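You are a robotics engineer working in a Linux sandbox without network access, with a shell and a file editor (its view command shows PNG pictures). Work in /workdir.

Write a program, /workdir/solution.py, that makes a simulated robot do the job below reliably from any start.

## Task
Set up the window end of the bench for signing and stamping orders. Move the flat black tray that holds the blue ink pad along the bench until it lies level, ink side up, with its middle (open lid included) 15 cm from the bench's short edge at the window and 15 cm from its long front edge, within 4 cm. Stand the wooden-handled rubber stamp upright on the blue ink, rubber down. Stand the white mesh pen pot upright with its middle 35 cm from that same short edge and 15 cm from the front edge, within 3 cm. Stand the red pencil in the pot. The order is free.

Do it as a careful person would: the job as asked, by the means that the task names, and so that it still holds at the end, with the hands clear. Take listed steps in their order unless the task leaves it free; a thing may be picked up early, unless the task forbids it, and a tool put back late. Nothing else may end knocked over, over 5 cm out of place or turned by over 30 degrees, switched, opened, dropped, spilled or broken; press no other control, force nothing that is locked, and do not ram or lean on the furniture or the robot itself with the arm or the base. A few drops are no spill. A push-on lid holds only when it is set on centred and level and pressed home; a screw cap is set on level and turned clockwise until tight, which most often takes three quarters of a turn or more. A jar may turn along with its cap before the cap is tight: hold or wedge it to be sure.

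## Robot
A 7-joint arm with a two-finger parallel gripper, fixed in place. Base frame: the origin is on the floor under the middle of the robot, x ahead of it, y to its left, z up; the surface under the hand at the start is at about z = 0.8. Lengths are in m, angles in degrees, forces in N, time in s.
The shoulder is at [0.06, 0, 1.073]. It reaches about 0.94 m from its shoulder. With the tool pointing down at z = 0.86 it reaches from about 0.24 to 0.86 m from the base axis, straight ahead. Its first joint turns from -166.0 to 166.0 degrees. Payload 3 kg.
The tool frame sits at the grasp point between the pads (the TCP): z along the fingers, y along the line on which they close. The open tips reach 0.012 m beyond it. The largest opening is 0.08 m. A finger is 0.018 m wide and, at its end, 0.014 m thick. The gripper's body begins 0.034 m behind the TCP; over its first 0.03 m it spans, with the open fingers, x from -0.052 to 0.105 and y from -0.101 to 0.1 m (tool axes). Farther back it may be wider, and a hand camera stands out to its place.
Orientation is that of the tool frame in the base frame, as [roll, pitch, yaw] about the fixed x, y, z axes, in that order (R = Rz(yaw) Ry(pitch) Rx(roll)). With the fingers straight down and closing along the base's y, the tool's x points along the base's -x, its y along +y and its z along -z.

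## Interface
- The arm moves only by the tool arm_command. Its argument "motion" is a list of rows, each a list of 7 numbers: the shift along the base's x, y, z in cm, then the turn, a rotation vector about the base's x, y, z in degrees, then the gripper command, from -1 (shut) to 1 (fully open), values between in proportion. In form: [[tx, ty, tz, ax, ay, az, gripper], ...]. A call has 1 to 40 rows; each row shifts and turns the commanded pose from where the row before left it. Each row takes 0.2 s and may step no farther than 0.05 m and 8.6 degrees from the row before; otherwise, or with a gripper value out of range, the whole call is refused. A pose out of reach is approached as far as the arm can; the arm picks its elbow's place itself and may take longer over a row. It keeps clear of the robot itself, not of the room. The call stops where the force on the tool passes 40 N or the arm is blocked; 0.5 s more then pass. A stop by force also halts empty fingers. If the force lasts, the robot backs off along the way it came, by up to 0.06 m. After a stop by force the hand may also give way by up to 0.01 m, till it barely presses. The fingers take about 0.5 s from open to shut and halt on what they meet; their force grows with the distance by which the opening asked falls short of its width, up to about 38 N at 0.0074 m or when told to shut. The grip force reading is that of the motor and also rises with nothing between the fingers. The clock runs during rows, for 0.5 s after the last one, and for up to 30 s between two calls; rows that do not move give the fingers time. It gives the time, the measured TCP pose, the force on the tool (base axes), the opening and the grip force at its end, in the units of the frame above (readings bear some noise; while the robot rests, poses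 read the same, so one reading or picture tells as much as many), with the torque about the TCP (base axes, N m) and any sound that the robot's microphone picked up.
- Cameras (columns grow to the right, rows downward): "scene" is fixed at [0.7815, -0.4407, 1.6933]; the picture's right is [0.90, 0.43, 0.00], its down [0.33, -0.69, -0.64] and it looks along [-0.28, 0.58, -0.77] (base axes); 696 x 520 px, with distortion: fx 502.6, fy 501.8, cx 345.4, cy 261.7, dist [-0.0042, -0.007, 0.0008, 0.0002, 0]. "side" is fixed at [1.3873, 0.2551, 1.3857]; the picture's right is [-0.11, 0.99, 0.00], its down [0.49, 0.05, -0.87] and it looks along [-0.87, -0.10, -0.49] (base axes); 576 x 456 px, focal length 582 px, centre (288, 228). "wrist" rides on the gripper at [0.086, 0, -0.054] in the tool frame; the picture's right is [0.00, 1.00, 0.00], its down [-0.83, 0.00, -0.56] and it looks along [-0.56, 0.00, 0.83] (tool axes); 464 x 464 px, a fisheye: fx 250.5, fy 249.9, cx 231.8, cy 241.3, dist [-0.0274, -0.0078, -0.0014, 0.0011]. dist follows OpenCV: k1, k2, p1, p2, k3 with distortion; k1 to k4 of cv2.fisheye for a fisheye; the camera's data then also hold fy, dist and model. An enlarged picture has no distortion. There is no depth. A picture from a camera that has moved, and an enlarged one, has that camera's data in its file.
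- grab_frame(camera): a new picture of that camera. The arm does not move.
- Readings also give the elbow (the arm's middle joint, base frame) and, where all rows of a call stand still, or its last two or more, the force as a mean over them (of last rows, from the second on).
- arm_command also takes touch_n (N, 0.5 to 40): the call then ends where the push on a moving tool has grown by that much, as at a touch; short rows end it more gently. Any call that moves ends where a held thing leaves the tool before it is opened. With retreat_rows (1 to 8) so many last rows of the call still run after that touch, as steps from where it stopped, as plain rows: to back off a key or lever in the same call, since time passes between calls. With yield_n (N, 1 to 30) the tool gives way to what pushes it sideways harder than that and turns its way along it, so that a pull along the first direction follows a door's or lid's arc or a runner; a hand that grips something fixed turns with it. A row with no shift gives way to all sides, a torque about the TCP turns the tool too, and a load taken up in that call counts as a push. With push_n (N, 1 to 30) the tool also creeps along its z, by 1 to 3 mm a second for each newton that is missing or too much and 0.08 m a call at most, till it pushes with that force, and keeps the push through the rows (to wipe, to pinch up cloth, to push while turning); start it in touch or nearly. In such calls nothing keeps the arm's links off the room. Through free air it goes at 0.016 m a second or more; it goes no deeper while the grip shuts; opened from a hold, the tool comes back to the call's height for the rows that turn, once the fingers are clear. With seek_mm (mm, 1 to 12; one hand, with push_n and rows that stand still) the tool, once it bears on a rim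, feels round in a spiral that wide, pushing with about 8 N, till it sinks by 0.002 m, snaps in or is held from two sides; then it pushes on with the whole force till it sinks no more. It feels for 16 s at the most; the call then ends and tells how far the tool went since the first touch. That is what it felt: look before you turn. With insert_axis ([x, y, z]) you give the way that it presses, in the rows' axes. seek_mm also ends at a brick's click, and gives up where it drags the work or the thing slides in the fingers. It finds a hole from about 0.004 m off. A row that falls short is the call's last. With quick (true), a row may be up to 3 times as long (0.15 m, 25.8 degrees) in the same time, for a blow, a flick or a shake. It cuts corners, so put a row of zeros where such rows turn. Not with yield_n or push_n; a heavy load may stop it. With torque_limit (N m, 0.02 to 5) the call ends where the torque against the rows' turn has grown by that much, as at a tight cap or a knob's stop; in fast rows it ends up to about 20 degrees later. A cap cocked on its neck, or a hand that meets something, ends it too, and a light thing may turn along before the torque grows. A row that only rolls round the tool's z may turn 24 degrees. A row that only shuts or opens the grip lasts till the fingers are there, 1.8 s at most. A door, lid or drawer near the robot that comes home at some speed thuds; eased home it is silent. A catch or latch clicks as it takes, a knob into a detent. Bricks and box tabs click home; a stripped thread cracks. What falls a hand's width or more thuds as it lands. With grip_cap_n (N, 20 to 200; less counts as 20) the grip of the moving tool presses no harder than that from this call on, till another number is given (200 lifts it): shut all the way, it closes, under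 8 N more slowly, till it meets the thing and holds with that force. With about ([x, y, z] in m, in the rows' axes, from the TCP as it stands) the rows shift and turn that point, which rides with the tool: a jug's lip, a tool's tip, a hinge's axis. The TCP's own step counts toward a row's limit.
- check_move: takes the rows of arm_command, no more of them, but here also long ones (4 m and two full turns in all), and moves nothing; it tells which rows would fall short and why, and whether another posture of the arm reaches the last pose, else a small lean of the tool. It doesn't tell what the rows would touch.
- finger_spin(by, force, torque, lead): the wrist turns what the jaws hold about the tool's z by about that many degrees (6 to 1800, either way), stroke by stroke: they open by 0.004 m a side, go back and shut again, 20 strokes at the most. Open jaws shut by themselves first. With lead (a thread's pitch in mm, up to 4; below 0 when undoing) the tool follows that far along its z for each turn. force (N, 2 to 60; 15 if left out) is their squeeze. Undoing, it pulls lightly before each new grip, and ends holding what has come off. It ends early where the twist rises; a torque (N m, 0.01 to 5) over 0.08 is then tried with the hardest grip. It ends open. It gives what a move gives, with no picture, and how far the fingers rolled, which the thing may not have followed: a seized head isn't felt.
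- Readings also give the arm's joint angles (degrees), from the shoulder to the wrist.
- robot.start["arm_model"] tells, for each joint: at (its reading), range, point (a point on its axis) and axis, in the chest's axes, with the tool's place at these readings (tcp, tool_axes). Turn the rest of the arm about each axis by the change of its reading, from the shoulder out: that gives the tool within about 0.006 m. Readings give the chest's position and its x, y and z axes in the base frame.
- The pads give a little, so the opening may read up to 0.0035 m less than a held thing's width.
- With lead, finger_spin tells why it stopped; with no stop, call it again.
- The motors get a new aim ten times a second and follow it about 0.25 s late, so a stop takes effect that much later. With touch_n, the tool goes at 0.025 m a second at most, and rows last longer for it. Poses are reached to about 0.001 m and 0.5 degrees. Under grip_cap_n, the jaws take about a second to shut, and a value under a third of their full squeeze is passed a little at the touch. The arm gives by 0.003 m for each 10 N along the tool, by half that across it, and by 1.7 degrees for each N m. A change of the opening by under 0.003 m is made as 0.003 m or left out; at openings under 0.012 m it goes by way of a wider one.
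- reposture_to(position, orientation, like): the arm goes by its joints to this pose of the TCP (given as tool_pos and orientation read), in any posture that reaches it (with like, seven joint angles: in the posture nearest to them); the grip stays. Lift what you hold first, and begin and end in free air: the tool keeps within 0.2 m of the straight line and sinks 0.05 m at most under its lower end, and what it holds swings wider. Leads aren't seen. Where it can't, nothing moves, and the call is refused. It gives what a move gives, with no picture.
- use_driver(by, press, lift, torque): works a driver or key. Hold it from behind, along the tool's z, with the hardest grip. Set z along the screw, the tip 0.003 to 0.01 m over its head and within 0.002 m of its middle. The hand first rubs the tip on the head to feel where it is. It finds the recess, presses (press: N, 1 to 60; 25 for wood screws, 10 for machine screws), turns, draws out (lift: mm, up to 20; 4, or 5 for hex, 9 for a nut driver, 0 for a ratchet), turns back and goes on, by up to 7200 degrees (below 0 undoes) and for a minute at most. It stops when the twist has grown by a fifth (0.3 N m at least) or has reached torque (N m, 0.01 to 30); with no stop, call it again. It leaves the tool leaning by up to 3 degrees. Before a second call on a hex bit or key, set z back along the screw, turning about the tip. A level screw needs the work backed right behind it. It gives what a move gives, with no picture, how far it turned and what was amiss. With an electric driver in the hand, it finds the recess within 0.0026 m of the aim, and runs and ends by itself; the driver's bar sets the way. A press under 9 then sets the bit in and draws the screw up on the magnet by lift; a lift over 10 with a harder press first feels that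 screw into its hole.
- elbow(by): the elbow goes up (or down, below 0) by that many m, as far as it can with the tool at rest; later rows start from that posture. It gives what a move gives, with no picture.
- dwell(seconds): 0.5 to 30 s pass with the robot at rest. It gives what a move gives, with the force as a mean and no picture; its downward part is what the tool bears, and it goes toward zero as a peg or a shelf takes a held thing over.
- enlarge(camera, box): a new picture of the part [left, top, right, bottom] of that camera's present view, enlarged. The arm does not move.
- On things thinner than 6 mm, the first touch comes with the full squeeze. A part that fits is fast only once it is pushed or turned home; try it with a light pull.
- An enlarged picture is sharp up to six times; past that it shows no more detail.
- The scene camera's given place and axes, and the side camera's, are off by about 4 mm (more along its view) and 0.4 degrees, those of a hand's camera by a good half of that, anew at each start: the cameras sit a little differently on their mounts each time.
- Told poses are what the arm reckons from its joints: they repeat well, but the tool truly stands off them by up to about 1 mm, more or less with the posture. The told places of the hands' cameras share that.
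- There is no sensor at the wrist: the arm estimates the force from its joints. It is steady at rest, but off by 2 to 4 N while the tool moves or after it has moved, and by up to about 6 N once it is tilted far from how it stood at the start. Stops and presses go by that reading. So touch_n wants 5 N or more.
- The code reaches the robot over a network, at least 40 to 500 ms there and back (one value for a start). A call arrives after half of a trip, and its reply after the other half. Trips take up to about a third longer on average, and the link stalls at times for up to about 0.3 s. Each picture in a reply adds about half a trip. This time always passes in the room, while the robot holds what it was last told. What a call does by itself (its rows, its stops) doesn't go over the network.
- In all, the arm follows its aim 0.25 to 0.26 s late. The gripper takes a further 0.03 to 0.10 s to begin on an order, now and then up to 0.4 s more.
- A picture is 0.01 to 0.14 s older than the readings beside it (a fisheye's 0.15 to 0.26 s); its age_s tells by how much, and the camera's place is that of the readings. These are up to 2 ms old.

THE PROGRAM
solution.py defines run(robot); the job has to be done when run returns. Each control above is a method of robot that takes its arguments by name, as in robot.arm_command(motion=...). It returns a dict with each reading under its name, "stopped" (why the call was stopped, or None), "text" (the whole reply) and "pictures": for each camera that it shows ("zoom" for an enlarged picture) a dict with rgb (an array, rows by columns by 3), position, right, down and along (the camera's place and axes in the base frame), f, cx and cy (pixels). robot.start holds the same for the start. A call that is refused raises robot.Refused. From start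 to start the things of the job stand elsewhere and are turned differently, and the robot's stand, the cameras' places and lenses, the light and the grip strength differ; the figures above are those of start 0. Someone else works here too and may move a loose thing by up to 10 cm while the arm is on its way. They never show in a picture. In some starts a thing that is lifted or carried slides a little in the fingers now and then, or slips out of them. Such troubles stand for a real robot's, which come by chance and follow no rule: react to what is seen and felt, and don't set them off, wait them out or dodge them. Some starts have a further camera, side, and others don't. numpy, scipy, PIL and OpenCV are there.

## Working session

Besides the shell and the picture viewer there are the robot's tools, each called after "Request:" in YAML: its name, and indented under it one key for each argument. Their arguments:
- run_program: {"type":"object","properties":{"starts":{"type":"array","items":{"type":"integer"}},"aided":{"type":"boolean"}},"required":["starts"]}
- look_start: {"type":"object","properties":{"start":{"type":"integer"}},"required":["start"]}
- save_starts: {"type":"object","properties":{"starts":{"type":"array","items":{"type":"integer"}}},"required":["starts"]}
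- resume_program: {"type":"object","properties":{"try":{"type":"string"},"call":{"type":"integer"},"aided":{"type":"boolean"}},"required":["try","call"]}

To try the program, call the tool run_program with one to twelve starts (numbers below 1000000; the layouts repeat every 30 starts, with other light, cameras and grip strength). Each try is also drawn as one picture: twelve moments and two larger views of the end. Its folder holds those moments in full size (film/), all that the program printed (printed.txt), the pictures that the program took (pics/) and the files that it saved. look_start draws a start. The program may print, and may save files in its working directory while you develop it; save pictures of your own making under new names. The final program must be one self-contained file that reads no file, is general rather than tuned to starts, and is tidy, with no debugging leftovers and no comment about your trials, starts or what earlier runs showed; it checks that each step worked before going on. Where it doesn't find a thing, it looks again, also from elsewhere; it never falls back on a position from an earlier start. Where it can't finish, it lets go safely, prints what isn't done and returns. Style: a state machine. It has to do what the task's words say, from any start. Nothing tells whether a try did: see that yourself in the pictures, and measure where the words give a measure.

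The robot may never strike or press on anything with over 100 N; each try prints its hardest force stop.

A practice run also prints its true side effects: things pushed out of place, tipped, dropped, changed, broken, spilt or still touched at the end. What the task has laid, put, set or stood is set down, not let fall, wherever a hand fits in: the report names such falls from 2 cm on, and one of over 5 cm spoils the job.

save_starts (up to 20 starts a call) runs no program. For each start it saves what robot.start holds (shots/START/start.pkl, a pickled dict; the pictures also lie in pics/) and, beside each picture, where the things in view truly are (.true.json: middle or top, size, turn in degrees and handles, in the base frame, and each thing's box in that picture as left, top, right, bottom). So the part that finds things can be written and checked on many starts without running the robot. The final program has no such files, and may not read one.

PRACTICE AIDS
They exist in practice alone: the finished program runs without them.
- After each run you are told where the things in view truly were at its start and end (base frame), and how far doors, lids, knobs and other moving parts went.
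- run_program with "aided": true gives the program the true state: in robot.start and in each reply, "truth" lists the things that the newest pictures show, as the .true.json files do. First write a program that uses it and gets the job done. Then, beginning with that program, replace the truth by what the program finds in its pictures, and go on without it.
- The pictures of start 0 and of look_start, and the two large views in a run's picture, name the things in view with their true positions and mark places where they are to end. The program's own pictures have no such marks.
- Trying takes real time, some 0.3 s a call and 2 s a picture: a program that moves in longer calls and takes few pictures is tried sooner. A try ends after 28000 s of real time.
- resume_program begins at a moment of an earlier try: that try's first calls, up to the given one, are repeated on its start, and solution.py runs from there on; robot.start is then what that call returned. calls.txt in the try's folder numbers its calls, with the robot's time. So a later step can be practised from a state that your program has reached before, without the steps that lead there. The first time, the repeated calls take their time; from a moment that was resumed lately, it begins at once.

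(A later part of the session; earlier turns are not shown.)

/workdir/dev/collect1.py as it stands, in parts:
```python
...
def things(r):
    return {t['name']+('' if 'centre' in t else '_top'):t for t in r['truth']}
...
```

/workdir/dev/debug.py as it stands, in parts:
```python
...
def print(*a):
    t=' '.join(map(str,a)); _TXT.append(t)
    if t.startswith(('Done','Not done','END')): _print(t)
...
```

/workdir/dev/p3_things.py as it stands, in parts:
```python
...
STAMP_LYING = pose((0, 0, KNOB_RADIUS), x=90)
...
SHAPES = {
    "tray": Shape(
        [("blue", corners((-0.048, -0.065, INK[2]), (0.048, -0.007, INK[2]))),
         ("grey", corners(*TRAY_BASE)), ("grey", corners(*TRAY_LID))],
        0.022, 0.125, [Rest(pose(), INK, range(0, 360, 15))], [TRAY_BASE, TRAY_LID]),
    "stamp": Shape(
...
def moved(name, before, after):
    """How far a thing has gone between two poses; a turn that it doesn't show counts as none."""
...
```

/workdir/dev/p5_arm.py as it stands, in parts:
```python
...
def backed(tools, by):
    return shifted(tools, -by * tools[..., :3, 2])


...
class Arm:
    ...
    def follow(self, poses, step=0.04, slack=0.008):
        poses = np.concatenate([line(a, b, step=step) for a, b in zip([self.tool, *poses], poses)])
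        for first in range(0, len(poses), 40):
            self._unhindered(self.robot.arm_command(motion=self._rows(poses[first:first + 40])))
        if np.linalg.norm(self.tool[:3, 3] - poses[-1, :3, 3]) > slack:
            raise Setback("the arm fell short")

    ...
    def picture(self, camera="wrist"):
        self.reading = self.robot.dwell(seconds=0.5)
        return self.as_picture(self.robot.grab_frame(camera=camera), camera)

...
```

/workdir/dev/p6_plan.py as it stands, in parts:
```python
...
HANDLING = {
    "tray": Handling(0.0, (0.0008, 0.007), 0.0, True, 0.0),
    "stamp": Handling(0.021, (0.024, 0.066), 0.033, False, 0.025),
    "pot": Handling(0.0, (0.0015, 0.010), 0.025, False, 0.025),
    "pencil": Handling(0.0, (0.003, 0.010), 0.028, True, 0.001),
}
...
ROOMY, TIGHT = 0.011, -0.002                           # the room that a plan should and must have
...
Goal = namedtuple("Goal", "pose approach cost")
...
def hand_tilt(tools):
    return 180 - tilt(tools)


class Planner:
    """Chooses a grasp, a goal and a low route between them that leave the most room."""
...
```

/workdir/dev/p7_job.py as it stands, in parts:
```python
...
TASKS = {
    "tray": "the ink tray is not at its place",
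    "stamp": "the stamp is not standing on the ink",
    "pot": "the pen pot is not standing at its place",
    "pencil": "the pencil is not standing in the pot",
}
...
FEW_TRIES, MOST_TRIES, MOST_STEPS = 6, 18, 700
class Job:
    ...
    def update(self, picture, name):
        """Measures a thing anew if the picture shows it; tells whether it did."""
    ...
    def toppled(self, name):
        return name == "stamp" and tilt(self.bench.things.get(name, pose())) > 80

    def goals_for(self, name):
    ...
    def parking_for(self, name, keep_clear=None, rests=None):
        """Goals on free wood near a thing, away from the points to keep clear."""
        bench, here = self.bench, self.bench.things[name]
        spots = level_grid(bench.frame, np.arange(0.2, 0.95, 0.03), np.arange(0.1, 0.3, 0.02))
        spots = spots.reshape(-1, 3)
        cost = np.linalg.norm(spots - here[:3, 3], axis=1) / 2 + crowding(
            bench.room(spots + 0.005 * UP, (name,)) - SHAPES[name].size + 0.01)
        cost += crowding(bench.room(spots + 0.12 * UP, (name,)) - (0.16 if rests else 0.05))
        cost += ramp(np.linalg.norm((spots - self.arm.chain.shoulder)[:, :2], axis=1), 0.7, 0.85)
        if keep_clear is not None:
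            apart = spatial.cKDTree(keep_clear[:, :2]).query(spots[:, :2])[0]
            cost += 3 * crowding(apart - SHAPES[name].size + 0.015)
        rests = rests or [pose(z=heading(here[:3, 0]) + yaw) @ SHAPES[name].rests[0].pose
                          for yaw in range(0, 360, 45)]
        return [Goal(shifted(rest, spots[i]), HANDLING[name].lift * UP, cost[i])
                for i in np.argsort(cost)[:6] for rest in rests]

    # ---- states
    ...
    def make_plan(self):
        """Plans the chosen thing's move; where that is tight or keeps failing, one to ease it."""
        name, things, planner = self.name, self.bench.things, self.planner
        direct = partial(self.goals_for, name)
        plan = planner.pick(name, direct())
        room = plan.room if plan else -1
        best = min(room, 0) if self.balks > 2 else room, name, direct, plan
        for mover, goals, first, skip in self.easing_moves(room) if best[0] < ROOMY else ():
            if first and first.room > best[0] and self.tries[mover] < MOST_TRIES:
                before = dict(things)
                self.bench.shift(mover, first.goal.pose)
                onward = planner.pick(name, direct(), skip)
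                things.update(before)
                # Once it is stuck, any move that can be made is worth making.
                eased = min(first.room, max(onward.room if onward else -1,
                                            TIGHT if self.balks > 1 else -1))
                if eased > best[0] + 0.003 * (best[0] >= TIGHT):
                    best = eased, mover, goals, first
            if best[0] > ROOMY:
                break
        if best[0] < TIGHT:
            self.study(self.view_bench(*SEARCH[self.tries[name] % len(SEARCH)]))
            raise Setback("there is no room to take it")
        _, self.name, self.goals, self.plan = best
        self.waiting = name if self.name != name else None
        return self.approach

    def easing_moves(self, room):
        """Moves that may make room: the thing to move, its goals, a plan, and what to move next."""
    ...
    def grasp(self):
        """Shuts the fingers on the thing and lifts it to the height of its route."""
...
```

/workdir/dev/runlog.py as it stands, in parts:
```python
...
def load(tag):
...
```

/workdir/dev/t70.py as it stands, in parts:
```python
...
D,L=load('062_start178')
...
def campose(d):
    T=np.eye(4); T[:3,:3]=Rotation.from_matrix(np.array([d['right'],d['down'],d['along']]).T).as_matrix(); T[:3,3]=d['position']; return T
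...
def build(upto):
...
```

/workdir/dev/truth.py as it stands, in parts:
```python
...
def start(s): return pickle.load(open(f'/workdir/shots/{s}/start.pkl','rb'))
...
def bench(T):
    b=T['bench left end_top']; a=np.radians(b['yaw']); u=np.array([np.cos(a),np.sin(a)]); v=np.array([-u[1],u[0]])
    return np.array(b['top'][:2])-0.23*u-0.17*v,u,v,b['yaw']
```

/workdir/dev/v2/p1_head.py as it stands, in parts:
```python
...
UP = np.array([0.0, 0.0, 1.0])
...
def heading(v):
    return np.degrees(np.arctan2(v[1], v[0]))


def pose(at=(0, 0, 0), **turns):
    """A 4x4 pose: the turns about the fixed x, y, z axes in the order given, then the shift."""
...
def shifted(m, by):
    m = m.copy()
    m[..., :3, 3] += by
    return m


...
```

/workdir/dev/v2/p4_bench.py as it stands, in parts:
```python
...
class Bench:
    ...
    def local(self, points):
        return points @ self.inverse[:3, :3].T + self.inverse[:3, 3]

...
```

```bash
cd /workdir/dev && cat > t71.py <<'E'
from t70 import *
def tool_at(n):
    return campose(json.load(open(f'/workdir/runs/061_start178/pics/{n}_wrist.json')))@X
mis=backed(tool_at(187),-0.11)
if __name__=='__main__':
  for n in (175,179,187,206,210,213,221,240,244,247,273,277,281): t=tool_at(n); print(n,(np.linalg.inv(D['frame'])@t)[:3,3].round(3),round(heading(t[:3,1])),round(hand_tilt(t)))
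  for upto in (191,225,259,293):
    job=build(upto); job.name='pencil'; job.planner.mishaps.append(mis)
    print(upto,{n:job.bench.local(t[:3,3]).round(3).tolist()+[round(heading(t[:3,0]))] for n,t in job.bench.things.items()})
    orig=Planner.pick
    def pick(s,name,goals,skip=()):
        p=orig(s,name,goals,skip)
        print('    pick',name,len(goals),skip,'from',s.bench.local(s.bench.things[name][:3,3]).round(3),round(heading(s.bench.things[name][:3,0])),p and (round(float(p.cost),2),round(float(p.room)*1000,1),s.bench.local(p.goal.pose[:3,3]).round(3),round(heading(p.goal.pose[:3,0]))))
        return p
    Planner.pick=pick
    job.make_plan(); Planner.pick=orig
    p=job.plan; print('  ->',job.name,round(p.room*1000,1),job.bench.local(p.goal.pose[:3,3]).round(3))
E
python t71.py
```

```text
175 [0.833 0.132 0.014] -101 12
179 [0.833 0.132 0.041] -101 12
187 [0.714 0.121 0.148] -111 12
206 [0.783 0.134 0.013] -107 0
210 [0.783 0.134 0.04 ] -107 0
213 [0.781 0.135 0.041] -107 0
221 [0.781 0.135 0.122] -107 0
240 [0.78  0.138 0.013] -107 0
244 [0.78  0.138 0.04 ] -107 0
247 [0.782 0.135 0.04 ] -107 0
273 [0.778 0.139 0.012] -108 0
277 [0.778 0.139 0.04 ] -108 0
281 [0.781 0.135 0.041] -107 0
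191 {'tray': [0.157, 0.146, 0.0, 60], 'pot': [0.354, 0.151, 0.0, 0], 'pencil': [0.832, 0.153, 0.004, -17]}
    pick pencil 72 () from [0.832 0.153 0.004] -17 (1.34, 7.5, array([0.34 , 0.154, 0.085]), 120)
    pick pencil 48 () from [0.832 0.153 0.004] -17 (0.11, 51.5, array([0.83 , 0.16 , 0.004]), -17)
    pick pencil 72 () from [0.83  0.16  0.004] -17 (1.42, 24.4, array([0.341, 0.144, 0.085]), 160)
  -> pencil 51.5 [0.83  0.16  0.004]
225 {'tray': [0.157, 0.146, 0.0, 60], 'pot': [0.354, 0.151, 0.0, 0], 'pencil': [0.83, 0.157, 0.004, -17]}
    pick pencil 72 () from [0.83  0.157 0.004] -17 (1.34, 7.5, array([0.34 , 0.154, 0.085]), 120)
    pick pencil 48 () from [0.83  0.157 0.004] -17 (0.09, 51.5, array([0.83 , 0.16 , 0.004]), -17)
    pick pencil 72 () from [0.83  0.16  0.004] -17 (1.42, 24.4, array([0.341, 0.144, 0.085]), 160)
  -> pencil 51.5 [0.83  0.16  0.004]
259 {'tray': [0.157, 0.146, 0.0, 60], 'pot': [0.354, 0.151, 0.0, 0], 'pencil': [0.829, 0.159, 0.004, -17]}
    pick pencil 72 () from [0.829 0.159 0.004] -17 (1.35, 7.5, array([0.34 , 0.154, 0.085]), 120)
    pick pencil 48 () from [0.829 0.159 0.004] -17 (0.09, 51.5, array([0.83 , 0.16 , 0.004]), -17)
    pick pencil 72 () from [0.83  0.16  0.004] -17 (1.42, 24.4, array([0.341, 0.144, 0.085]), 160)
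  -> pencil 51.5 [0.83  0.16  0.004]
293 {'tray': [0.157, 0.146, 0.0, 60], 'pot': [0.354, 0.151, 0.0, 0], 'pencil': [0.831, 0.159, 0.004, -17]}
    pick pencil 72 () from [0.831 0.159 0.004] -17 (1.35, 7.5, array([0.34 , 0.154, 0.085]), 120)
    pick pencil 48 () from [0.831 0.159 0.004] -17 (0.09, 51.5, array([0.83 , 0.16 , 0.004]), -17)
    pick pencil 72 () from [0.83  0.16  0.004] -17 (1.42, 24.4, array([0.341, 0.144, 0.085]), 160)
  -> pencil 51.5 [0.83  0.16  0.004]
```

```bash
cd /workdir/dev && grep -n -A12 "^def moved" p*.py; grep -n "parking_for\|self.waiting\|self.balks" p7_job.py; grep -n -A12 "^def turned_round\|^def aligned" p*.py; ls ../runs | cut -c1-3 | uniq | tr '\n' ' '; ls ../runs/0[45]*/log.pkl | wc -l
```

```text
p3_things.py:75:def moved(name, before, after):
p3_things.py-76-    """How far a thing has gone between two poses; a turn that it doesn't show counts as none."""
p3_things.py-77-    a, b = [apply(p, box_points(SHAPES[name].boxes, 0.01)) for p in (before, after)]
p3_things.py-78-    if name == "pot":
p3_things.py-79-        return np.linalg.norm(a.mean(0) - b.mean(0)) + POT_HEIGHT / 2 * np.linalg.norm(
p3_things.py-80-            before[:3, 2] - after[:3, 2])
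p3_things.py-81-    return spatial.cKDTree(a).query(b)[0].max() if name != "tray" else np.linalg.norm(
p3_things.py-82-        a - b, axis=1).max()
p3_things.py-83-
p3_things.py-84-
p3_things.py-85-def aligned(name, thing, like):
p3_things.py-86-    """Of the poses in which a thing takes the same room, the one most like another pose."""
p3_things.py-87-    if name == "pot":
35:        self.balks = 0                  # setbacks since a thing was last got hold of
37:        self.waiting = None             # the thing for which another has last made way
161:            return self.parking_for(name)
175:    def parking_for(self, name, keep_clear=None, rests=None):
240:                                                 n != self.waiting)):
277:        best = min(room, 0) if self.balks > 2 else room, name, direct, plan
286:                                            TIGHT if self.balks > 1 else -1))
295:        self.waiting = name if self.name != name else None
313:                        yield move(mover, partial(list, self.parking_for(mover, lane)), later)
322:                yield move(name, partial(list, self.parking_for(name, rests=[lying])))
323:        yield move(name, partial(list, self.parking_for(name)))
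381:        self.holding, self.balks = True, 0
488:        self.balks += not was_holding
517:            plan = self.planner.carry(name, arm.tool, self.plan.grasp, self.parking_for(name))
p3_things.py:69:def turned_round(name, thing):
p3_things.py-70-    """The pose turned end for end with its paint left in place, which looks much the same."""
p3_things.py-71-    other = spun(thing, 180)
p3_things.py-72-    return shifted(other, anchor_of(name, thing) - anchor_of(name, other))
p3_things.py-73-
p3_things.py-74-
p3_things.py-75-def moved(name, before, after):
p3_things.py-76-    """How far a thing has gone between two poses; a turn that it doesn't show counts as none."""
p3_things.py-77-    a, b = [apply(p, box_points(SHAPES[name].boxes, 0.01)) for p in (before, after)]
p3_things.py-78-    if name == "pot":
p3_things.py-79-        return np.linalg.norm(a.mean(0) - b.mean(0)) + POT_HEIGHT / 2 * np.linalg.norm(
p3_things.py-80-            before[:3, 2] - after[:3, 2])
p3_things.py-81-    return spatial.cKDTree(a).query(b)[0].max() if name != "tray" else np.linalg.norm(
--
p3_things.py:85:def aligned(name, thing, like):
p3_things.py-86-    """Of the poses in which a thing takes the same room, the one most like another pose."""
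p3_things.py-87-    if name == "pot":
p3_things.py-88-        return shifted(like, thing[:3, 3] - like[:3, 3])
p3_things.py-89-    return thing @ pose(z=180) if name != "tray" and thing[:3, 0] @ like[:3, 0] < 0 else thing
p3_things.py-90-
p3_things.py-91-
p3_things.py-92-def over_ink_half(tray, point):
p3_things.py-93-    return box_distance(apply(np.linalg.inv(tray), point[None])[0] * [1, 1, 0], *TRAY_BASE) <= 0
p3_things.py-94-
p3_things.py-95-
p3_things.py-96-class Closeup:
p3_things.py-97-    """A small undistorted part of a picture, against which poses of one thing are scored."""
002 003 004 005 006 007 008 009 010 011 012 013 014 015 016 017 018 019 020 021 022 023 024 025 026 027 028 029 030 031 032 033 034 035 036 037 038 039 040 041 042 043 044 045 046 047 048 049 050 051 052 053 054 055 056 057 058 059 060 061 062 14
```

```bash
cd /workdir/dev && cat > t72.py <<'E'
from t71 import *
job=build(293); job.name='pencil'; job.planner.mishaps.append(mis)
P=job.bench.things['pencil']; print(P)
for d in ((0,0),(-.001,.001),(0,.002),(0,.004),(-.003,0),(.003,0),(0,-.004),(0.03,0),(-0.03,0),(0,0.02)):
    job.bench.things['pencil']=shifted(P,job.bench.frame[:3,:3]@np.array([*d,0]))
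    p=job.planner.pick('pencil',job.goals_for('pencil'))
    t=job.bench.things['pencil']@p.grasp.pick
    print(d,round(p.cost,3),round(p.room*1000,1),'grasp',p.grasp.pick[:3,3].round(3),round(hand_tilt(t)),'apart',np.abs(t-mis).max().round(3),'end tilt',round(hand_tilt(p.goal.pose@p.grasp.hold)))
E
python t72.py
```

```text
[[ 0.956  0.292  0.     0.671]
 [-0.292  0.956  0.     0.081]
 [ 0.     0.     1.     0.804]
 [ 0.     0.     0.     1.   ]]
(0, 0) 1.35 7.5 grasp [ 0.055 -0.     0.011] 22 apart 1.89 end tilt 44
(-0.001, 0.001) 1.419 24.4 grasp [ 0.055 -0.     0.011] 22 apart 1.89 end tilt 44
(0, 0.002) 1.418 24.4 grasp [ 0.055 -0.     0.011] 22 apart 1.89 end tilt 44
(0, 0.004) 1.413 24.4 grasp [ 0.055 -0.     0.011] 22 apart 1.89 end tilt 44
(-0.003, 0) 1.351 7.5 grasp [ 0.055 -0.     0.011] 22 apart 1.89 end tilt 44
(0.003, 0) 1.349 7.5 grasp [ 0.055 -0.     0.011] 22 apart 1.89 end tilt 44
(0, -0.004) 1.344 7.5 grasp [ 0.055 -0.     0.011] 22 apart 1.89 end tilt 44
(0.03, 0) 1.317 21.0 grasp [ 0.055 -0.     0.01 ] 12 apart 1.89 end tilt 54
(-0.03, 0) 1.47 23.0 grasp [ 0.055 -0.     0.011] 22 apart 1.89 end tilt 44
(0, 0.02) 1.434 17.5 grasp [ 0.055 -0.     0.01 ] 12 apart 1.89 end tilt 54
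```

```bash
cd /workdir/dev && python - <<'E'
s=open('p7_job.py').read()
old='''        """Goals on free wood near a thing, away from the points to keep clear."""'''
new='''        """Goals on free wood near a thing but not as it is, away from the points to keep clear."""'''
assert old in s; s=s.replace(old,new)
old='''        return [Goal(shifted(rest, spots[i]), HANDLING[name].lift * UP, cost[i])
                for i in np.argsort(cost)[:6] for rest in rests]
'''
new='''        goals = [Goal(shifted(rest, spots[i]), HANDLING[name].lift * UP, cost[i])
                 for i in np.argsort(cost)[:6] for rest in rests]
        return [goal for goal in goals if moved(name, here, goal.pose) > 0.015]
'''
assert old in s; s=s.replace(old,new)
old='''        for mover, goals, first, skip in self.easing_moves(room) if best[0] < ROOMY else ():
            if first and first.room > best[0] and self.tries[mover] < MOST_TRIES:
'''
new='''        # Easing a move that could be made as it is must not use up the tries.
        most = MOST_TRIES // 2 if room >= TIGHT and self.balks <= 2 else MOST_TRIES
        for mover, goals, first, skip in self.easing_moves(room) if best[0] < ROOMY else ():
            if first and first.room > best[0] and self.tries[mover] < most:
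'''
assert old in s; s=s.replace(old,new)
open('p7_job.py','w').write(s)
E
python t71.py | tail -20; awk 'length>100' p*.py
cat > t73.py <<'E'
from t70 import *
import time
job=build(160); b=job.bench
rng=np.random.default_rng(0); least={}
for k in range(60):
    at=b.at(rng.choice(np.arange(.2,.95,.03)),rng.choice(np.arange(.1,.3,.02))); keep=dict(b.things)
    for name in TASKS:
        for rest in SHAPES[name].rests:
            b.things[name]=pose(at,z=rng.uniform(0,360))@rest.pose
            t=time.process_time(); n=len(job.parking_for(name)); dt=time.process_time()-t
            least[name]=min(least.get(name,(99,0)),(n,round(dt,3)))
            if job.toppled(name):
                lying=pose(z=heading(b.things[name][:3,0]))@STAMP_LYING
                least['lying']=min(least.get('lying',99),len(job.parking_for(name,rests=[lying])))
        b.things.clear(); b.things.update(keep)
print(least)
E
python t73.py
```

```text
191 {'tray': [0.157, 0.146, 0.0, 60], 'pot': [0.354, 0.151, 0.0, 0], 'pencil': [0.832, 0.153, 0.004, -17]}
    pick pencil 72 () from [0.832 0.153 0.004] -17 (1.34, 7.5, array([0.34 , 0.154, 0.085]), 120)
    pick pencil 44 () from [0.832 0.153 0.004] -17 (0.11, 51.5, array([0.83 , 0.18 , 0.004]), -17)
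    pick pencil 72 () from [0.83  0.18  0.004] -17 (1.46, 17.5, array([0.34 , 0.149, 0.085]), 140)
  -> pencil 51.5 [0.83  0.18  0.004]
225 {'tray': [0.157, 0.146, 0.0, 60], 'pot': [0.354, 0.151, 0.0, 0], 'pencil': [0.83, 0.157, 0.004, -17]}
    pick pencil 72 () from [0.83  0.157 0.004] -17 (1.34, 7.5, array([0.34 , 0.154, 0.085]), 120)
    pick pencil 46 () from [0.83  0.157 0.004] -17 (0.17, 51.5, array([0.83 , 0.14 , 0.004]), -17)
    pick pencil 72 () from [0.83  0.14  0.004] -17 (1.27, 12.5, array([0.34 , 0.154, 0.085]), 120)
  -> pencil 51.5 [0.83  0.14  0.004]
259 {'tray': [0.157, 0.146, 0.0, 60], 'pot': [0.354, 0.151, 0.0, 0], 'pencil': [0.829, 0.159, 0.004, -17]}
    pick pencil 72 () from [0.829 0.159 0.004] -17 (1.35, 7.5, array([0.34 , 0.154, 0.085]), 120)
    pick pencil 46 () from [0.829 0.159 0.004] -17 (0.16, 51.5, array([0.83 , 0.14 , 0.004]), -17)
    pick pencil 72 () from [0.83  0.14  0.004] -17 (1.27, 12.5, array([0.34 , 0.154, 0.085]), 120)
  -> pencil 51.5 [0.83  0.14  0.004]
293 {'tray': [0.157, 0.146, 0.0, 60], 'pot': [0.354, 0.151, 0.0, 0], 'pencil': [0.831, 0.159, 0.004, -17]}
    pick pencil 72 () from [0.831 0.159 0.004] -17 (1.35, 7.5, array([0.34 , 0.154, 0.085]), 120)
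    pick pencil 46 () from [0.831 0.159 0.004] -17 (0.16, 51.5, array([0.83 , 0.14 , 0.004]), -17)
    pick pencil 72 () from [0.83  0.14  0.004] -17 (1.27, 12.5, array([0.34 , 0.154, 0.085]), 120)
  -> pencil 51.5 [0.83  0.14  0.004]
cv2.imwrite('/workdir/m1.png',mont(ims,c,int(sys.argv[5]) if len(sys.argv)>5 else None)); print(len(ims))
        c=int(round((x-ar[0])/res)); cv2.line(j,(c,0),(c,j.shape[0]),(0,255,0),1); cv2.putText(i,f'{x*100:.0f}',(c+1,12),0,0.4,(0,255,255),1);cv2.putText(j,f'{x*100:.0f}',(c+1,12),0,0.4,(0,255,255),1)
        c=int(round((y-br[0])/res)); cv2.line(j,(0,c),(j.shape[1],c),(0,255,0),1); cv2.putText(i,f'{y*100:.0f}',(0,c-1),0,0.4,(0,255,255),1);cv2.putText(j,f'{y*100:.0f}',(0,c-1),0,0.4,(0,255,255),1)
r=L['prof']; p,R,q=r['tool']; V=View(r['pictures']['zoom']); ims.append(plane(V,p,R[:,0],R[:,2],(-0.14,0.14),(-0.27,0.03),0.0004,0.02))
r=L['front']; p,R,q=r['tool']; V=View(r['pictures']['zoom']); ims.append(plane(V,p,R[:,1],R[:,2],(-0.14,0.14),(-0.27,0.03),0.0004,0.02))
r=L['front3']; p,R,q=r['tool']; V=View(r['pictures']['zoom']); ims.append(plane(V,p,R[:,1],R[:,2],(-0.035,0.035),(-0.05,0.025),0.0001,0.01))
r=L['rubber stamp']; V=View(r['pictures']['zoom']); o=np.array([0.362,0.327,0.8]); d=o-V.c; d[2]=0; d/=np.linalg.norm(d); a=np.cross(d,[0,0,1])
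r=L['pen pot']; V=View(r['pictures']['zoom']); o=np.array([0.653,0.19,0.8]); d=o-V.c; d[2]=0; d/=np.linalg.norm(d); a=np.cross(d,[0,0,1])
r=L['pencil']; V=View(r['pictures']['zoom']); o=np.array([0.787,-0.062,0.804]); y=np.radians(171); a=np.array([np.cos(y),np.sin(y),0])
{'tray': (47, 0.024), 'stamp': (46, 0.022), 'lying': 5, 'pot': (40, 0.053), 'pencil': (46, 0.01)}
```

```bash
cd /workdir && cat runs/061_start175/calls.txt | tr '\n' ';' | sed 's/arm_command/A/g; s/grab_frame/G/g; s/dwell/D/g'
```

```text
1 0.8 s A;2 1.6 s A;3 5.1 s A;4 6.1 s D;5 6.2 s G;6 8.4 s A;7 9.4 s D;8 9.5 s G;9 12.3 s A;10 14.2 s reposture_to;11 15.2 s D;12 15.3 s G;13 16.5 s A;14 17.5 s D;15 17.6 s G;16 18.8 s A;17 19.9 s D;18 19.9 s G;19 27.2 s A;20 28.3 s D;21 28.4 s G;22 30.7 s A;23 31.8 s D;24 31.8 s G;25 34.2 s A;26 35.2 s D;27 35.3 s G;28 38.4 s A;29 39.5 s D;30 39.5 s G;31 43.3 s A;32 44.3 s D;33 44.4 s G;34 49.5 s A;35 50.8 s A;36 52.5 s A;37 53.6 s D;38 53.6 s G;39 56.0 s A;40 57.1 s D;41 57.1 s G;42 59.4 s A;43 60.4 s A;44 61.3 s A;45 65.9 s A;46 67.0 s D;47 67.0 s G;48 69.3 s A;49 70.5 s A;50 71.6 s A;51 72.7 s D;52 72.7 s G;53 74.9 s A;54 75.9 s D;55 76.0 s G;56 77.8 s A;57 81.6 s A;58 82.3 s A;59 83.3 s A;60 84.0 s A;61 84.8 s A;62 85.8 s D;63 85.9 s G;64 88.4 s A;65 89.5 s D;66 89.5 s G;67 92.2 s A;68 93.2 s D;69 93.3 s G;70 94.4 s A;71 96.1 s A;72 97.3 s A;73 98.3 s D;74 98.4 s G;75 100.2 s A;76 102.6 s A;77 103.9 s D;78 104.0 s G;79 106.2 s A;80 107.2 s A;81 108.0 s A;82 109.0 s D;83 109.1 s G;84 110.6 s A;85 111.7 s D;86 111.7 s G;87 112.7 s A;88 116.1 s A;89 117.2 s A;90 118.4 s A;91 119.2 s A;92 120.2 s D;93 120.3 s G;94 122.6 s A;95 123.7 s D;96 123.7 s G;97 125.3 s A;98 126.4 s D;99 126.4 s G;100 128.0 s A;101 130.4 s A;102 131.3 s A;103 133.1 s A;104 134.1 s A;105 135.1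 s D;106 135.2 s G;107 136.9 s A;108 141.1 s A;109 142.1 s D;110 142.2 s G;111 145.3 s A;112 146.1 s A;113 148.0 s A;114 149.0 s D;115 149.1 s G;116 150.6 s A;117 151.6 s D;118 151.7 s G;119 152.7 s A;120 156.1 s A;121 157.2 s A;122 158.2 s A;123 158.9 s A;124 160.0 s D;125 160.0 s G;126 163.9 s A;127 165.0 s D;128 165.0 s G;129 168.4 s A;130 169.4 s D;131 169.5 s G;132 172.2 s A;133 174.4 s A;134 175.4 s A;135 177.1 s A;136 178.3 s A;137 179.3 s D;138 179.4 s G;139 180.5 s A;140 183.7 s A;141 184.8 s D;142 184.8 s G;143 190.3 s A;144 191.5 s A;145 192.4 s A;146 193.5 s D;147 193.6 s G;148 194.9 s A;149 196.0 s D;150 196.0 s G;151 196.9 s A;152 200.8 s A;153 203.3 s A;154 204.4 s D;155 204.4 s G;156 205.8 s A;157 206.8 s A;158 208.6 s A;159 209.7 s A;160 210.5 s A;161 211.5 s D;162 211.6 s G;163 212.9 s A;164 216.7 s A;165 217.7 s D;166 217.8 s G;167 223.4 s A;168 224.5 s A;169 225.5 s A;170 226.6 s D;171 226.6 s G;172 227.9 s A;173 229.0 s D;174 229.0 s G;175 230.0 s A;176 233.8 s A;177 236.3 s A;178 237.4 s D;179 237.4 s G;180 238.4 s A;181 239.2 s A;182 240.2 s D;183 240.3 s G;184 242.7 s A;185 243.8 s D;186 243.8 s G;187 245.9 s A;188 247.8 s A;189 248.6 s A;190 250.4 s A;191 251.5 s A;192 252.6 s D;193 252.6 s G;194 254.0 s A;195 255.4 s reposture_to;196 260.4 s A;197 261.5 s D;198 261.5 s G;199 267.1 s A;200 268.5 s A;201 269.5 s A;202 270.5 s D;203 270.6 s G;204 272.2 s A;205 273.2 s D;206 273.3 s G;207 274.3 s A;208 278.0 s A;209 281.3 s A;210 282.3 s D;211 282.4 s G;212 283.4 s A;213 284.7 s A;214 285.7 s D;215 285.8 s G;216 289.4 s A;217 290.5 s D;218 290.6 s G;219 294.7 s A;220 295.8 s D;221 295.9 s G;222 301.0 s A;223 305.2 s A;224 307.1 s A;225 308.1 s A;226 309.8 s A;227 311.0 s A;228 312.1 s D;229 312.1 s G;230 315.0 s A;231 318.4 s A;232 319.4 s D;233 319.5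 s G;234 323.1 s A;235 324.1 s D;236 324.2 s G;
```

View /workdir/runs/061_start175/film.png

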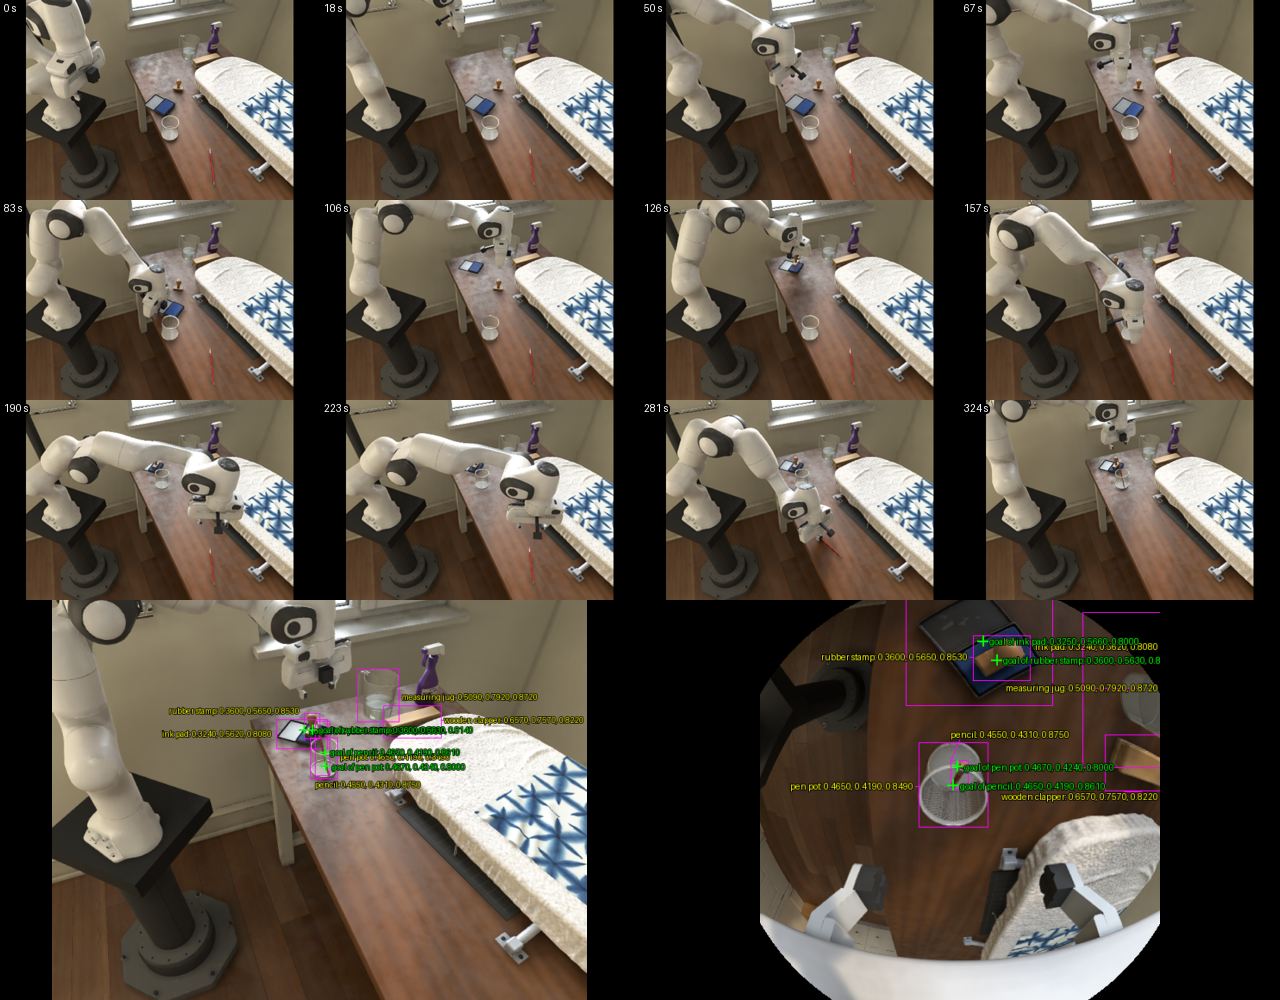

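```bash
cd /workdir && cat > solution.py <<'E'
def run(robot):
    s = robot.start
    print({k: s.get(k) for k in ("t", "tool_pos", "orientation", "wrist_force", "finger_gap", "stopped")})
    print(robot.dwell(seconds=0.5)["wrist_force"])
E
```

```text
(no output)
```

Request:
resume_program:
  try: "061_start175"
  call: 209

```text
start 175: the program ran to its end; ended at 282 s after 1 calls; force stops 1, the hardest at 40 N; side effects: pencil is still touched; picture: runs/064_start175/film.png
truly, at the start (base frame, m): ink pad middle [0.521, 0.255, 0.808], turned 77.0 degrees; bench left end top [0.396, 0.523, 0.8], turned -45.0 degrees; rubber stamp middle [0.573, 0.42, 0.839], turned -164.0 degrees; ink pad top [0.556, 0.247, 0.814], turned 77.0 degrees; pen pot middle [0.645, 0.094, 0.849], turned -112.0 degrees; pencil middle [0.881, 0.006, 0.804], turned -70.0 degrees
truly, at the end (base frame, m): ink pad middle [0.324, 0.562, 0.808], turned 90.0 degrees; bench left end top [0.396, 0.523, 0.8], turned -45.0 degrees; rubber stamp middle [0.36, 0.565, 0.853], turned -90.0 degrees; ink pad top [0.36, 0.563, 0.814], turned 90.0 degrees; pen pot middle [0.465, 0.419, 0.849], turned -110.0 degrees; pencil middle [0.749, 0.065, 0.804], turned -25.0 degrees; cutting mat middle [0.966, 0.338, 0.801], turned -35.0 degrees
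truly, parts that move: water mist bottle trigger turns from 0 (shut) to 20 (open) degrees: -0 at the start, -0 to -0 on the way, -0 at the end
{'t': 281.3, 'tool_pos': [0.6982, 0.0884, 0.8148], 'orientation': [-180.0, -21.9, -24.9], 'wrist_force': [1.1, -0.5, -2.4], 'finger_gap': 0.0056, 'stopped': None}
[1.1, -0.6, -2.5]
```

Request:
resume_program:
  try: "061_start175"
  call: 208

```text
start 175: the program ran to its end; ended at 279 s after 1 calls; force stops 1, the hardest at 40 N; side effects: none; picture: runs/065_start175/film.png
truly, at the start (base frame, m): ink pad middle [0.521, 0.255, 0.808], turned 77.0 degrees; bench left end top [0.396, 0.523, 0.8], turned -45.0 degrees; rubber stamp middle [0.573, 0.42, 0.839], turned -164.0 degrees; ink pad top [0.556, 0.247, 0.814], turned 77.0 degrees; pen pot middle [0.645, 0.094, 0.849], turned -112.0 degrees; pencil middle [0.881, 0.006, 0.804], turned -70.0 degrees
truly, at the end (base frame, m): ink pad middle [0.324, 0.562, 0.808], turned 90.0 degrees; bench left end top [0.396, 0.523, 0.8], turned -45.0 degrees; rubber stamp middle [0.36, 0.565, 0.853], turned -90.0 degrees; ink pad top [0.36, 0.563, 0.814], turned 90.0 degrees; pen pot middle [0.465, 0.419, 0.849], turned -110.0 degrees; pencil middle [0.749, 0.066, 0.804], turned -25.0 degrees; cutting mat middle [0.966, 0.338, 0.801], turned -35.0 degrees
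truly, parts that move: water mist bottle trigger turns from 0 (shut) to 20 (open) degrees: -0 at the start, -0 to -0 on the way, -0 at the end
{'t': 278.0, 'tool_pos': [0.6982, 0.0884, 0.8147], 'orientation': [-179.9, -21.9, -25.0], 'wrist_force': [1.5, -0.5, -1.5], 'finger_gap': 0.0599, 'stopped': "stopped in row 16: the force on the tool changed by as much as was asked; the commanded pose now lies on the row's line, as far along as the tool got"}
[1.7, -0.6, -1.6]
```

Request:
resume_program:
  try: "061_start175"
  call: 150

```text
start 175: the program ran to its end; ended at 197 s after 1 calls; force stops 0; side effects: none; picture: runs/066_start175/film.png
truly, at the start (base frame, m): ink pad middle [0.521, 0.255, 0.808], turned 77.0 degrees; bench left end top [0.396, 0.523, 0.8], turned -45.0 degrees; rubber stamp middle [0.573, 0.42, 0.839], turned -164.0 degrees; ink pad top [0.556, 0.247, 0.814], turned 77.0 degrees; pen pot middle [0.645, 0.094, 0.849], turned -112.0 degrees; pencil middle [0.881, 0.006, 0.804], turned -70.0 degrees
truly, at the end (base frame, m): ink pad middle [0.324, 0.562, 0.808], turned 90.0 degrees; bench left end top [0.396, 0.523, 0.8], turned -45.0 degrees; rubber stamp middle [0.36, 0.565, 0.853], turned -90.0 degrees; ink pad top [0.36, 0.563, 0.814], turned 90.0 degrees; pen pot middle [0.465, 0.419, 0.849], turned -110.0 degrees; pencil middle [0.881, 0.006, 0.804], turned -70.0 degrees; cutting mat middle [0.966, 0.338, 0.801], turned -35.0 degrees
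truly, parts that move: water mist bottle trigger turns from 0 (shut) to 20 (open) degrees: -0 at the start, -0 to -0 on the way, -0 at the end
{'t': 196.0, 'tool_pos': [0.8576, 0.0673, 0.8632], 'orientation': [-179.8, -12.0, -69.9], 'wrist_force': [-1.1, -0.5, -1.6], 'finger_gap': 0.0599, 'stopped': None}
[-1.0, -0.6, -1.6]
```

Request:
resume_program:
  try: "061_start175"
  call: 186

```text
start 175: the program ran to its end; ended at 245 s after 1 calls; force stops 0; side effects: pencil is still touched; picture: runs/067_start175/film.png
truly, at the start (base frame, m): ink pad middle [0.521, 0.255, 0.808], turned 77.0 degrees; bench left end top [0.396, 0.523, 0.8], turned -45.0 degrees; rubber stamp middle [0.573, 0.42, 0.839], turned -164.0 degrees; ink pad top [0.556, 0.247, 0.814], turned 77.0 degrees; pen pot middle [0.645, 0.094, 0.849], turned -112.0 degrees; pencil middle [0.881, 0.006, 0.804], turned -70.0 degrees
truly, at the end (base frame, m): ink pad middle [0.324, 0.562, 0.808], turned 90.0 degrees; bench left end top [0.396, 0.523, 0.8], turned -45.0 degrees; rubber stamp middle [0.36, 0.565, 0.853], turned -90.0 degrees; ink pad top [0.36, 0.563, 0.814], turned 90.0 degrees; pen pot middle [0.465, 0.419, 0.849], turned -110.0 degrees; pencil middle [0.754, 0.065, 0.83], turned -25.0 degrees; cutting mat middle [0.966, 0.338, 0.801], turned -35.0 degrees
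{'t': 243.8, 'tool_pos': [0.6976, 0.0912, 0.8399], 'orientation': [-180.0, 0.2, -25.4], 'wrist_force': [-0.7, -1.9, -1.6], 'finger_gap': 0.0067, 'stopped': None}
[-0.7, -1.9, -1.6]
```

Request:
resume_program:
  try: "061_start175"
  call: 188

```text
start 175: the program ran to its end; ended at 249 s after 1 calls; force stops 0; side effects: pencil is still touched; picture: runs/068_start175/film.png
truly, at the start (base frame, m): ink pad middle [0.521, 0.255, 0.808], turned 77.0 degrees; bench left end top [0.396, 0.523, 0.8], turned -45.0 degrees; rubber stamp middle [0.573, 0.42, 0.839], turned -164.0 degrees; ink pad top [0.556, 0.247, 0.814], turned 77.0 degrees; pen pot middle [0.645, 0.094, 0.849], turned -112.0 degrees; pencil middle [0.881, 0.006, 0.804], turned -70.0 degrees
truly, at the end (base frame, m): ink pad middle [0.324, 0.562, 0.808], turned 90.0 degrees; bench left end top [0.396, 0.523, 0.8], turned -45.0 degrees; rubber stamp middle [0.36, 0.565, 0.853], turned -90.0 degrees; ink pad top [0.36, 0.563, 0.814], turned 90.0 degrees; pen pot middle [0.465, 0.419, 0.849], turned -110.0 degrees; pencil middle [0.754, 0.064, 0.804], turned -25.0 degrees; cutting mat middle [0.966, 0.338, 0.801], turned -35.0 degrees
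{'t': 247.8, 'tool_pos': [0.6973, 0.0911, 0.8123], 'orientation': [-180.0, 0.2, -25.4], 'wrist_force': [-1.5, -1.1, 2.1], 'finger_gap': 0.0067, 'stopped': None}
[-1.2, -1.0, 2.2]
```

Request:
resume_program:
  try: "061_start175"
  call: 207

```text
start 175: the program ran to its end; ended at 275 s after 1 calls; force stops 0; side effects: none; picture: runs/069_start175/film.png
truly, at the start (base frame, m): ink pad middle [0.521, 0.255, 0.808], turned 77.0 degrees; bench left end top [0.396, 0.523, 0.8], turned -45.0 degrees; rubber stamp middle [0.573, 0.42, 0.839], turned -164.0 degrees; ink pad top [0.556, 0.247, 0.814], turned 77.0 degrees; pen pot middle [0.645, 0.094, 0.849], turned -112.0 degrees; pencil middle [0.881, 0.006, 0.804], turned -70.0 degrees
truly, at the end (base frame, m): ink pad middle [0.324, 0.562, 0.808], turned 90.0 degrees; bench left end top [0.396, 0.523, 0.8], turned -45.0 degrees; rubber stamp middle [0.36, 0.565, 0.853], turned -90.0 degrees; ink pad top [0.36, 0.563, 0.814], turned 90.0 degrees; pen pot middle [0.465, 0.419, 0.849], turned -110.0 degrees; pencil middle [0.754, 0.066, 0.804], turned -25.0 degrees; cutting mat middle [0.966, 0.338, 0.801], turned -35.0 degrees
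{'t': 274.3, 'tool_pos': [0.6838, 0.0943, 0.8518], 'orientation': [-179.7, -22.0, -25.3], 'wrist_force': [0.4, 1.6, -2.4], 'finger_gap': 0.0594, 'stopped': None}
[-0.1, -0.7, -2.2]
```

```bash
cd /workdir && cat > solution.py <<'E'
import numpy as np
def run(robot):
    d = np.array([0.6982, 0.0884, 0.8147]) - np.array(robot.start["tool_pos"])
    u = d / np.linalg.norm(d)
    r = robot.arm_command(motion=[[*(u * 0.3), 0, 0, 0, 0.5]] * 9, touch_n=6)
    print(r["tool_pos"], r["wrist_force"], r["stopped"])
    for k in range(12):
        r = robot.arm_command(motion=[[*(u * 0.15), 0, 0, 0, 0.5]], touch_n=6)
        print(r["tool_pos"], r["wrist_force"], r["stopped"], r["finger_gap"])
    robot.grab_frame(camera="wrist"); robot.grab_frame(camera="scene")
E
python - <<'E'
import glob, cv2, numpy as np, os
fs = sorted(glob.glob('/workdir/runs/061_start175/pics/*_wrist.png'))
sel = fs[-11:-3]
ims=[]
for f in sel:
    im=cv2.imread(f); cv2.putText(im,os.path.basename(f)[:3],(4,18),0,0.6,(0,255,255),2); ims.append(im)
cv2.imwrite('/workdir/dev/m175.png', np.vstack([np.hstack(ims[i:i+4]) for i in range(0,8,4)]))
E
```

```text
(no output)
```

Request:
resume_program:
  try: "061_start175"
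  call: 207

```text
start 175: the program ran to its end; ended at 287 s after 15 calls; force stops 0; side effects: none; picture: runs/070_start175/film.png
truly, at the start (base frame, m): ink pad middle [0.521, 0.255, 0.808], turned 77.0 degrees; bench left end top [0.396, 0.523, 0.8], turned -45.0 degrees; rubber stamp middle [0.573, 0.42, 0.839], turned -164.0 degrees; ink pad top [0.556, 0.247, 0.814], turned 77.0 degrees; pen pot middle [0.645, 0.094, 0.849], turned -112.0 degrees; pencil middle [0.881, 0.006, 0.804], turned -70.0 degrees
truly, at the end (base frame, m): ink pad middle [0.324, 0.562, 0.808], turned 90.0 degrees; bench left end top [0.396, 0.523, 0.8], turned -45.0 degrees; rubber stamp middle [0.36, 0.565, 0.853], turned -90.0 degrees; ink pad top [0.36, 0.563, 0.814], turned 90.0 degrees; pen pot middle [0.465, 0.419, 0.849], turned -110.0 degrees; pencil middle [0.754, 0.066, 0.804], turned -25.0 degrees; cutting mat middle [0.966, 0.338, 0.801], turned -35.0 degrees
[0.694, 0.0901, 0.8273] [0.0, -0.8, -1.6] None
[0.694, 0.09, 0.826] [0.5, 0.4, -1.5] None 0.0594
[0.6956, 0.0896, 0.8239] [1.2, -1.1, -1.7] None 0.0594
[0.6956, 0.0895, 0.8228] [-0.5, 0.2, -2.4] None 0.0594
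[0.6956, 0.0897, 0.8214] [-0.2, 0.1, -2.3] None 0.0594
[0.6959, 0.0893, 0.8201] [0.1, 1.6, -1.9] None 0.0594
[0.6968, 0.0892, 0.8184] [-1.1, 1.1, -1.5] None 0.0594
[0.6969, 0.0888, 0.8173] [0.1, 0.8, -2.9] None 0.0594
[0.6983, 0.0885, 0.8158] [0.4, -0.7, -1.7] None 0.0594
[0.6983, 0.0884, 0.815] [-0.6, -1.5, -2.0] None 0.0594
[0.6984, 0.0884, 0.8149] [-1.1, -1.6, 1.4] None 0.0596
[0.6983, 0.0885, 0.8148] [0.4, -1.0, -2.4] stopped in row 1: the force on the tool changed by as much as was asked; the commanded pose now lies on the row's line, as far along as the tool got 0.0596
[0.6983, 0.0885, 0.8148] [0.1, -0.4, -1.9] stopped in row 1: the force on the tool changed by as much as was asked; the commanded pose now lies on the row's line, as far along as the tool got 0.0594
```

View /workdir/dev/m175.png

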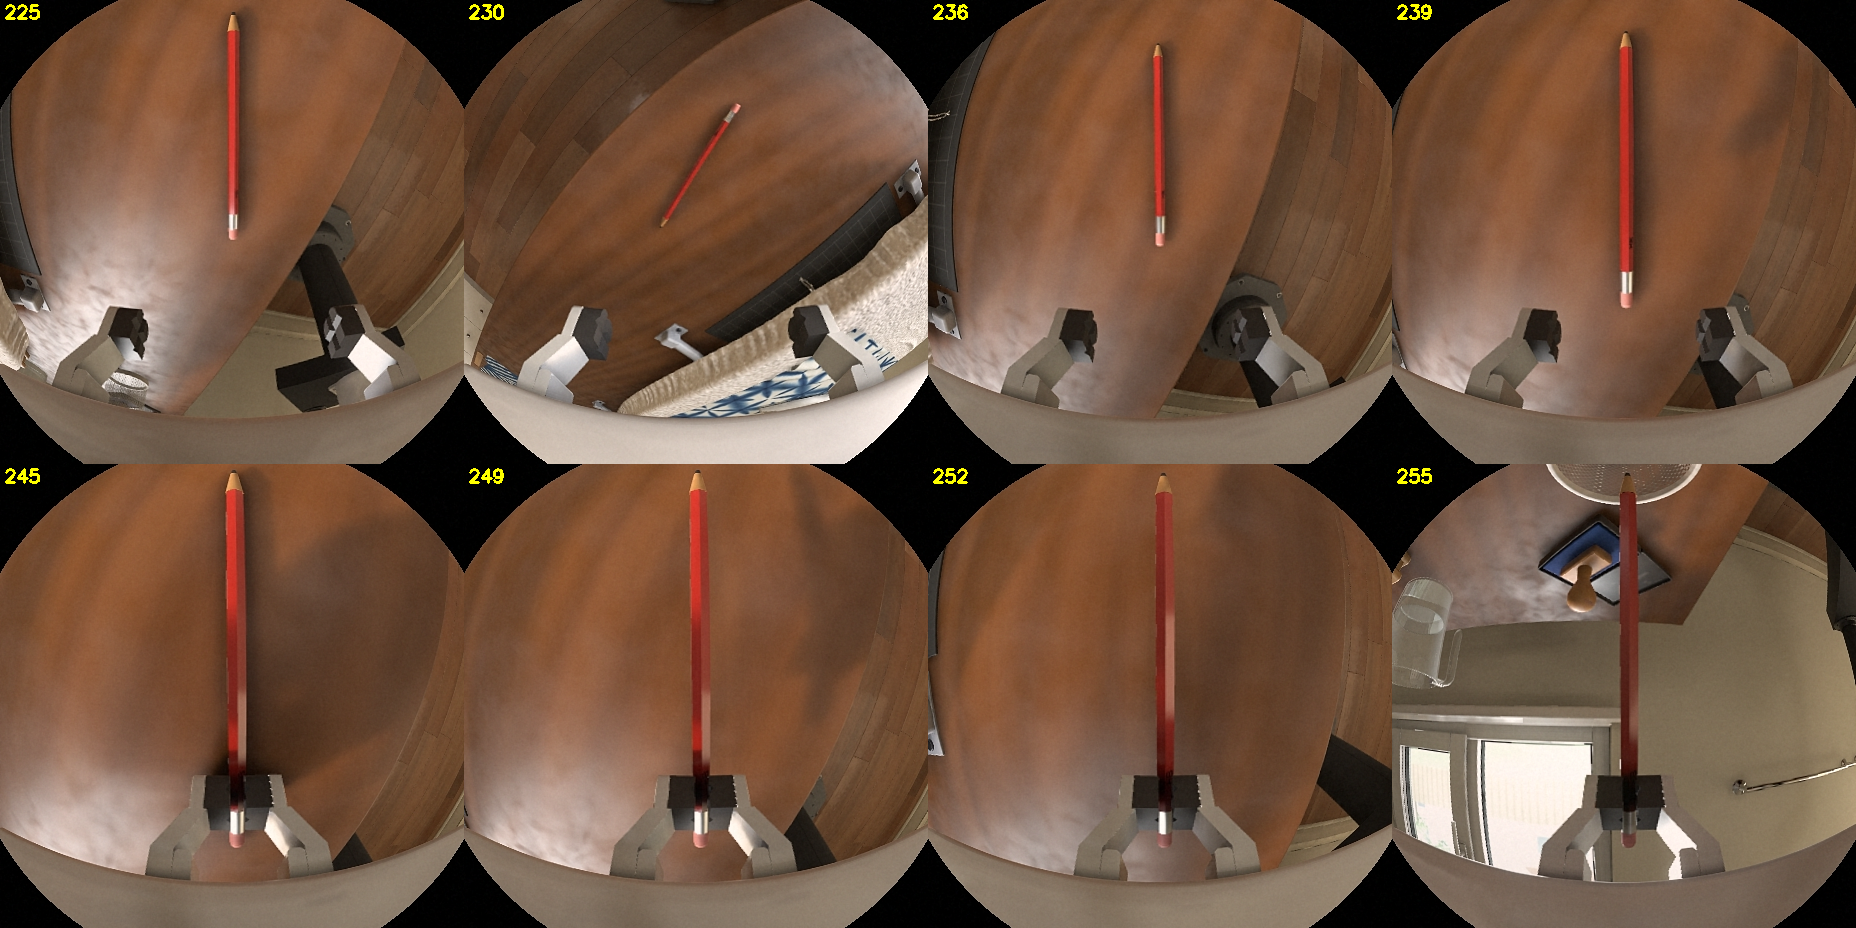

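```bash
cd /workdir && cat > /tmp/touch.py <<'E'
import numpy as np
STEP = @STEP@
def run(robot):
    end = np.array([0.6982, 0.0884, 0.8147])
    d = end - np.array(robot.start["tool_pos"])
    u = d / np.linalg.norm(d)
    rng = np.random.default_rng(0); r = robot.start; zs = []
    for k in range(80):
        top = end - u * rng.uniform(0.025, 0.04) + [*rng.uniform(-0.004, 0.004, 2), 0]
        r = robot.arm_command(motion=[[*((top - r["tool_pos"]) * 50), 0, 0, 0, 0.5]] * 2)
        far = (r["tool_pos"][2] - end[2]) / -u[2] + 0.006
        n = int(far / STEP) + 1
        r = robot.arm_command(motion=[[*(u * far * 100 / n), 0, 0, 0, 0.5]] * n, touch_n=6)
        zs.append(r["tool_pos"][2])
        if "as much as was asked" not in str(r["stopped"]): print(k, r["stopped"], r["tool_pos"], r["wrist_force"])
    print(np.percentile(zs, [0, 10, 50, 90, 100]))
E
sed 's/@STEP@/0.003/' /tmp/touch.py > solution.py
```

```text
(no output)
```

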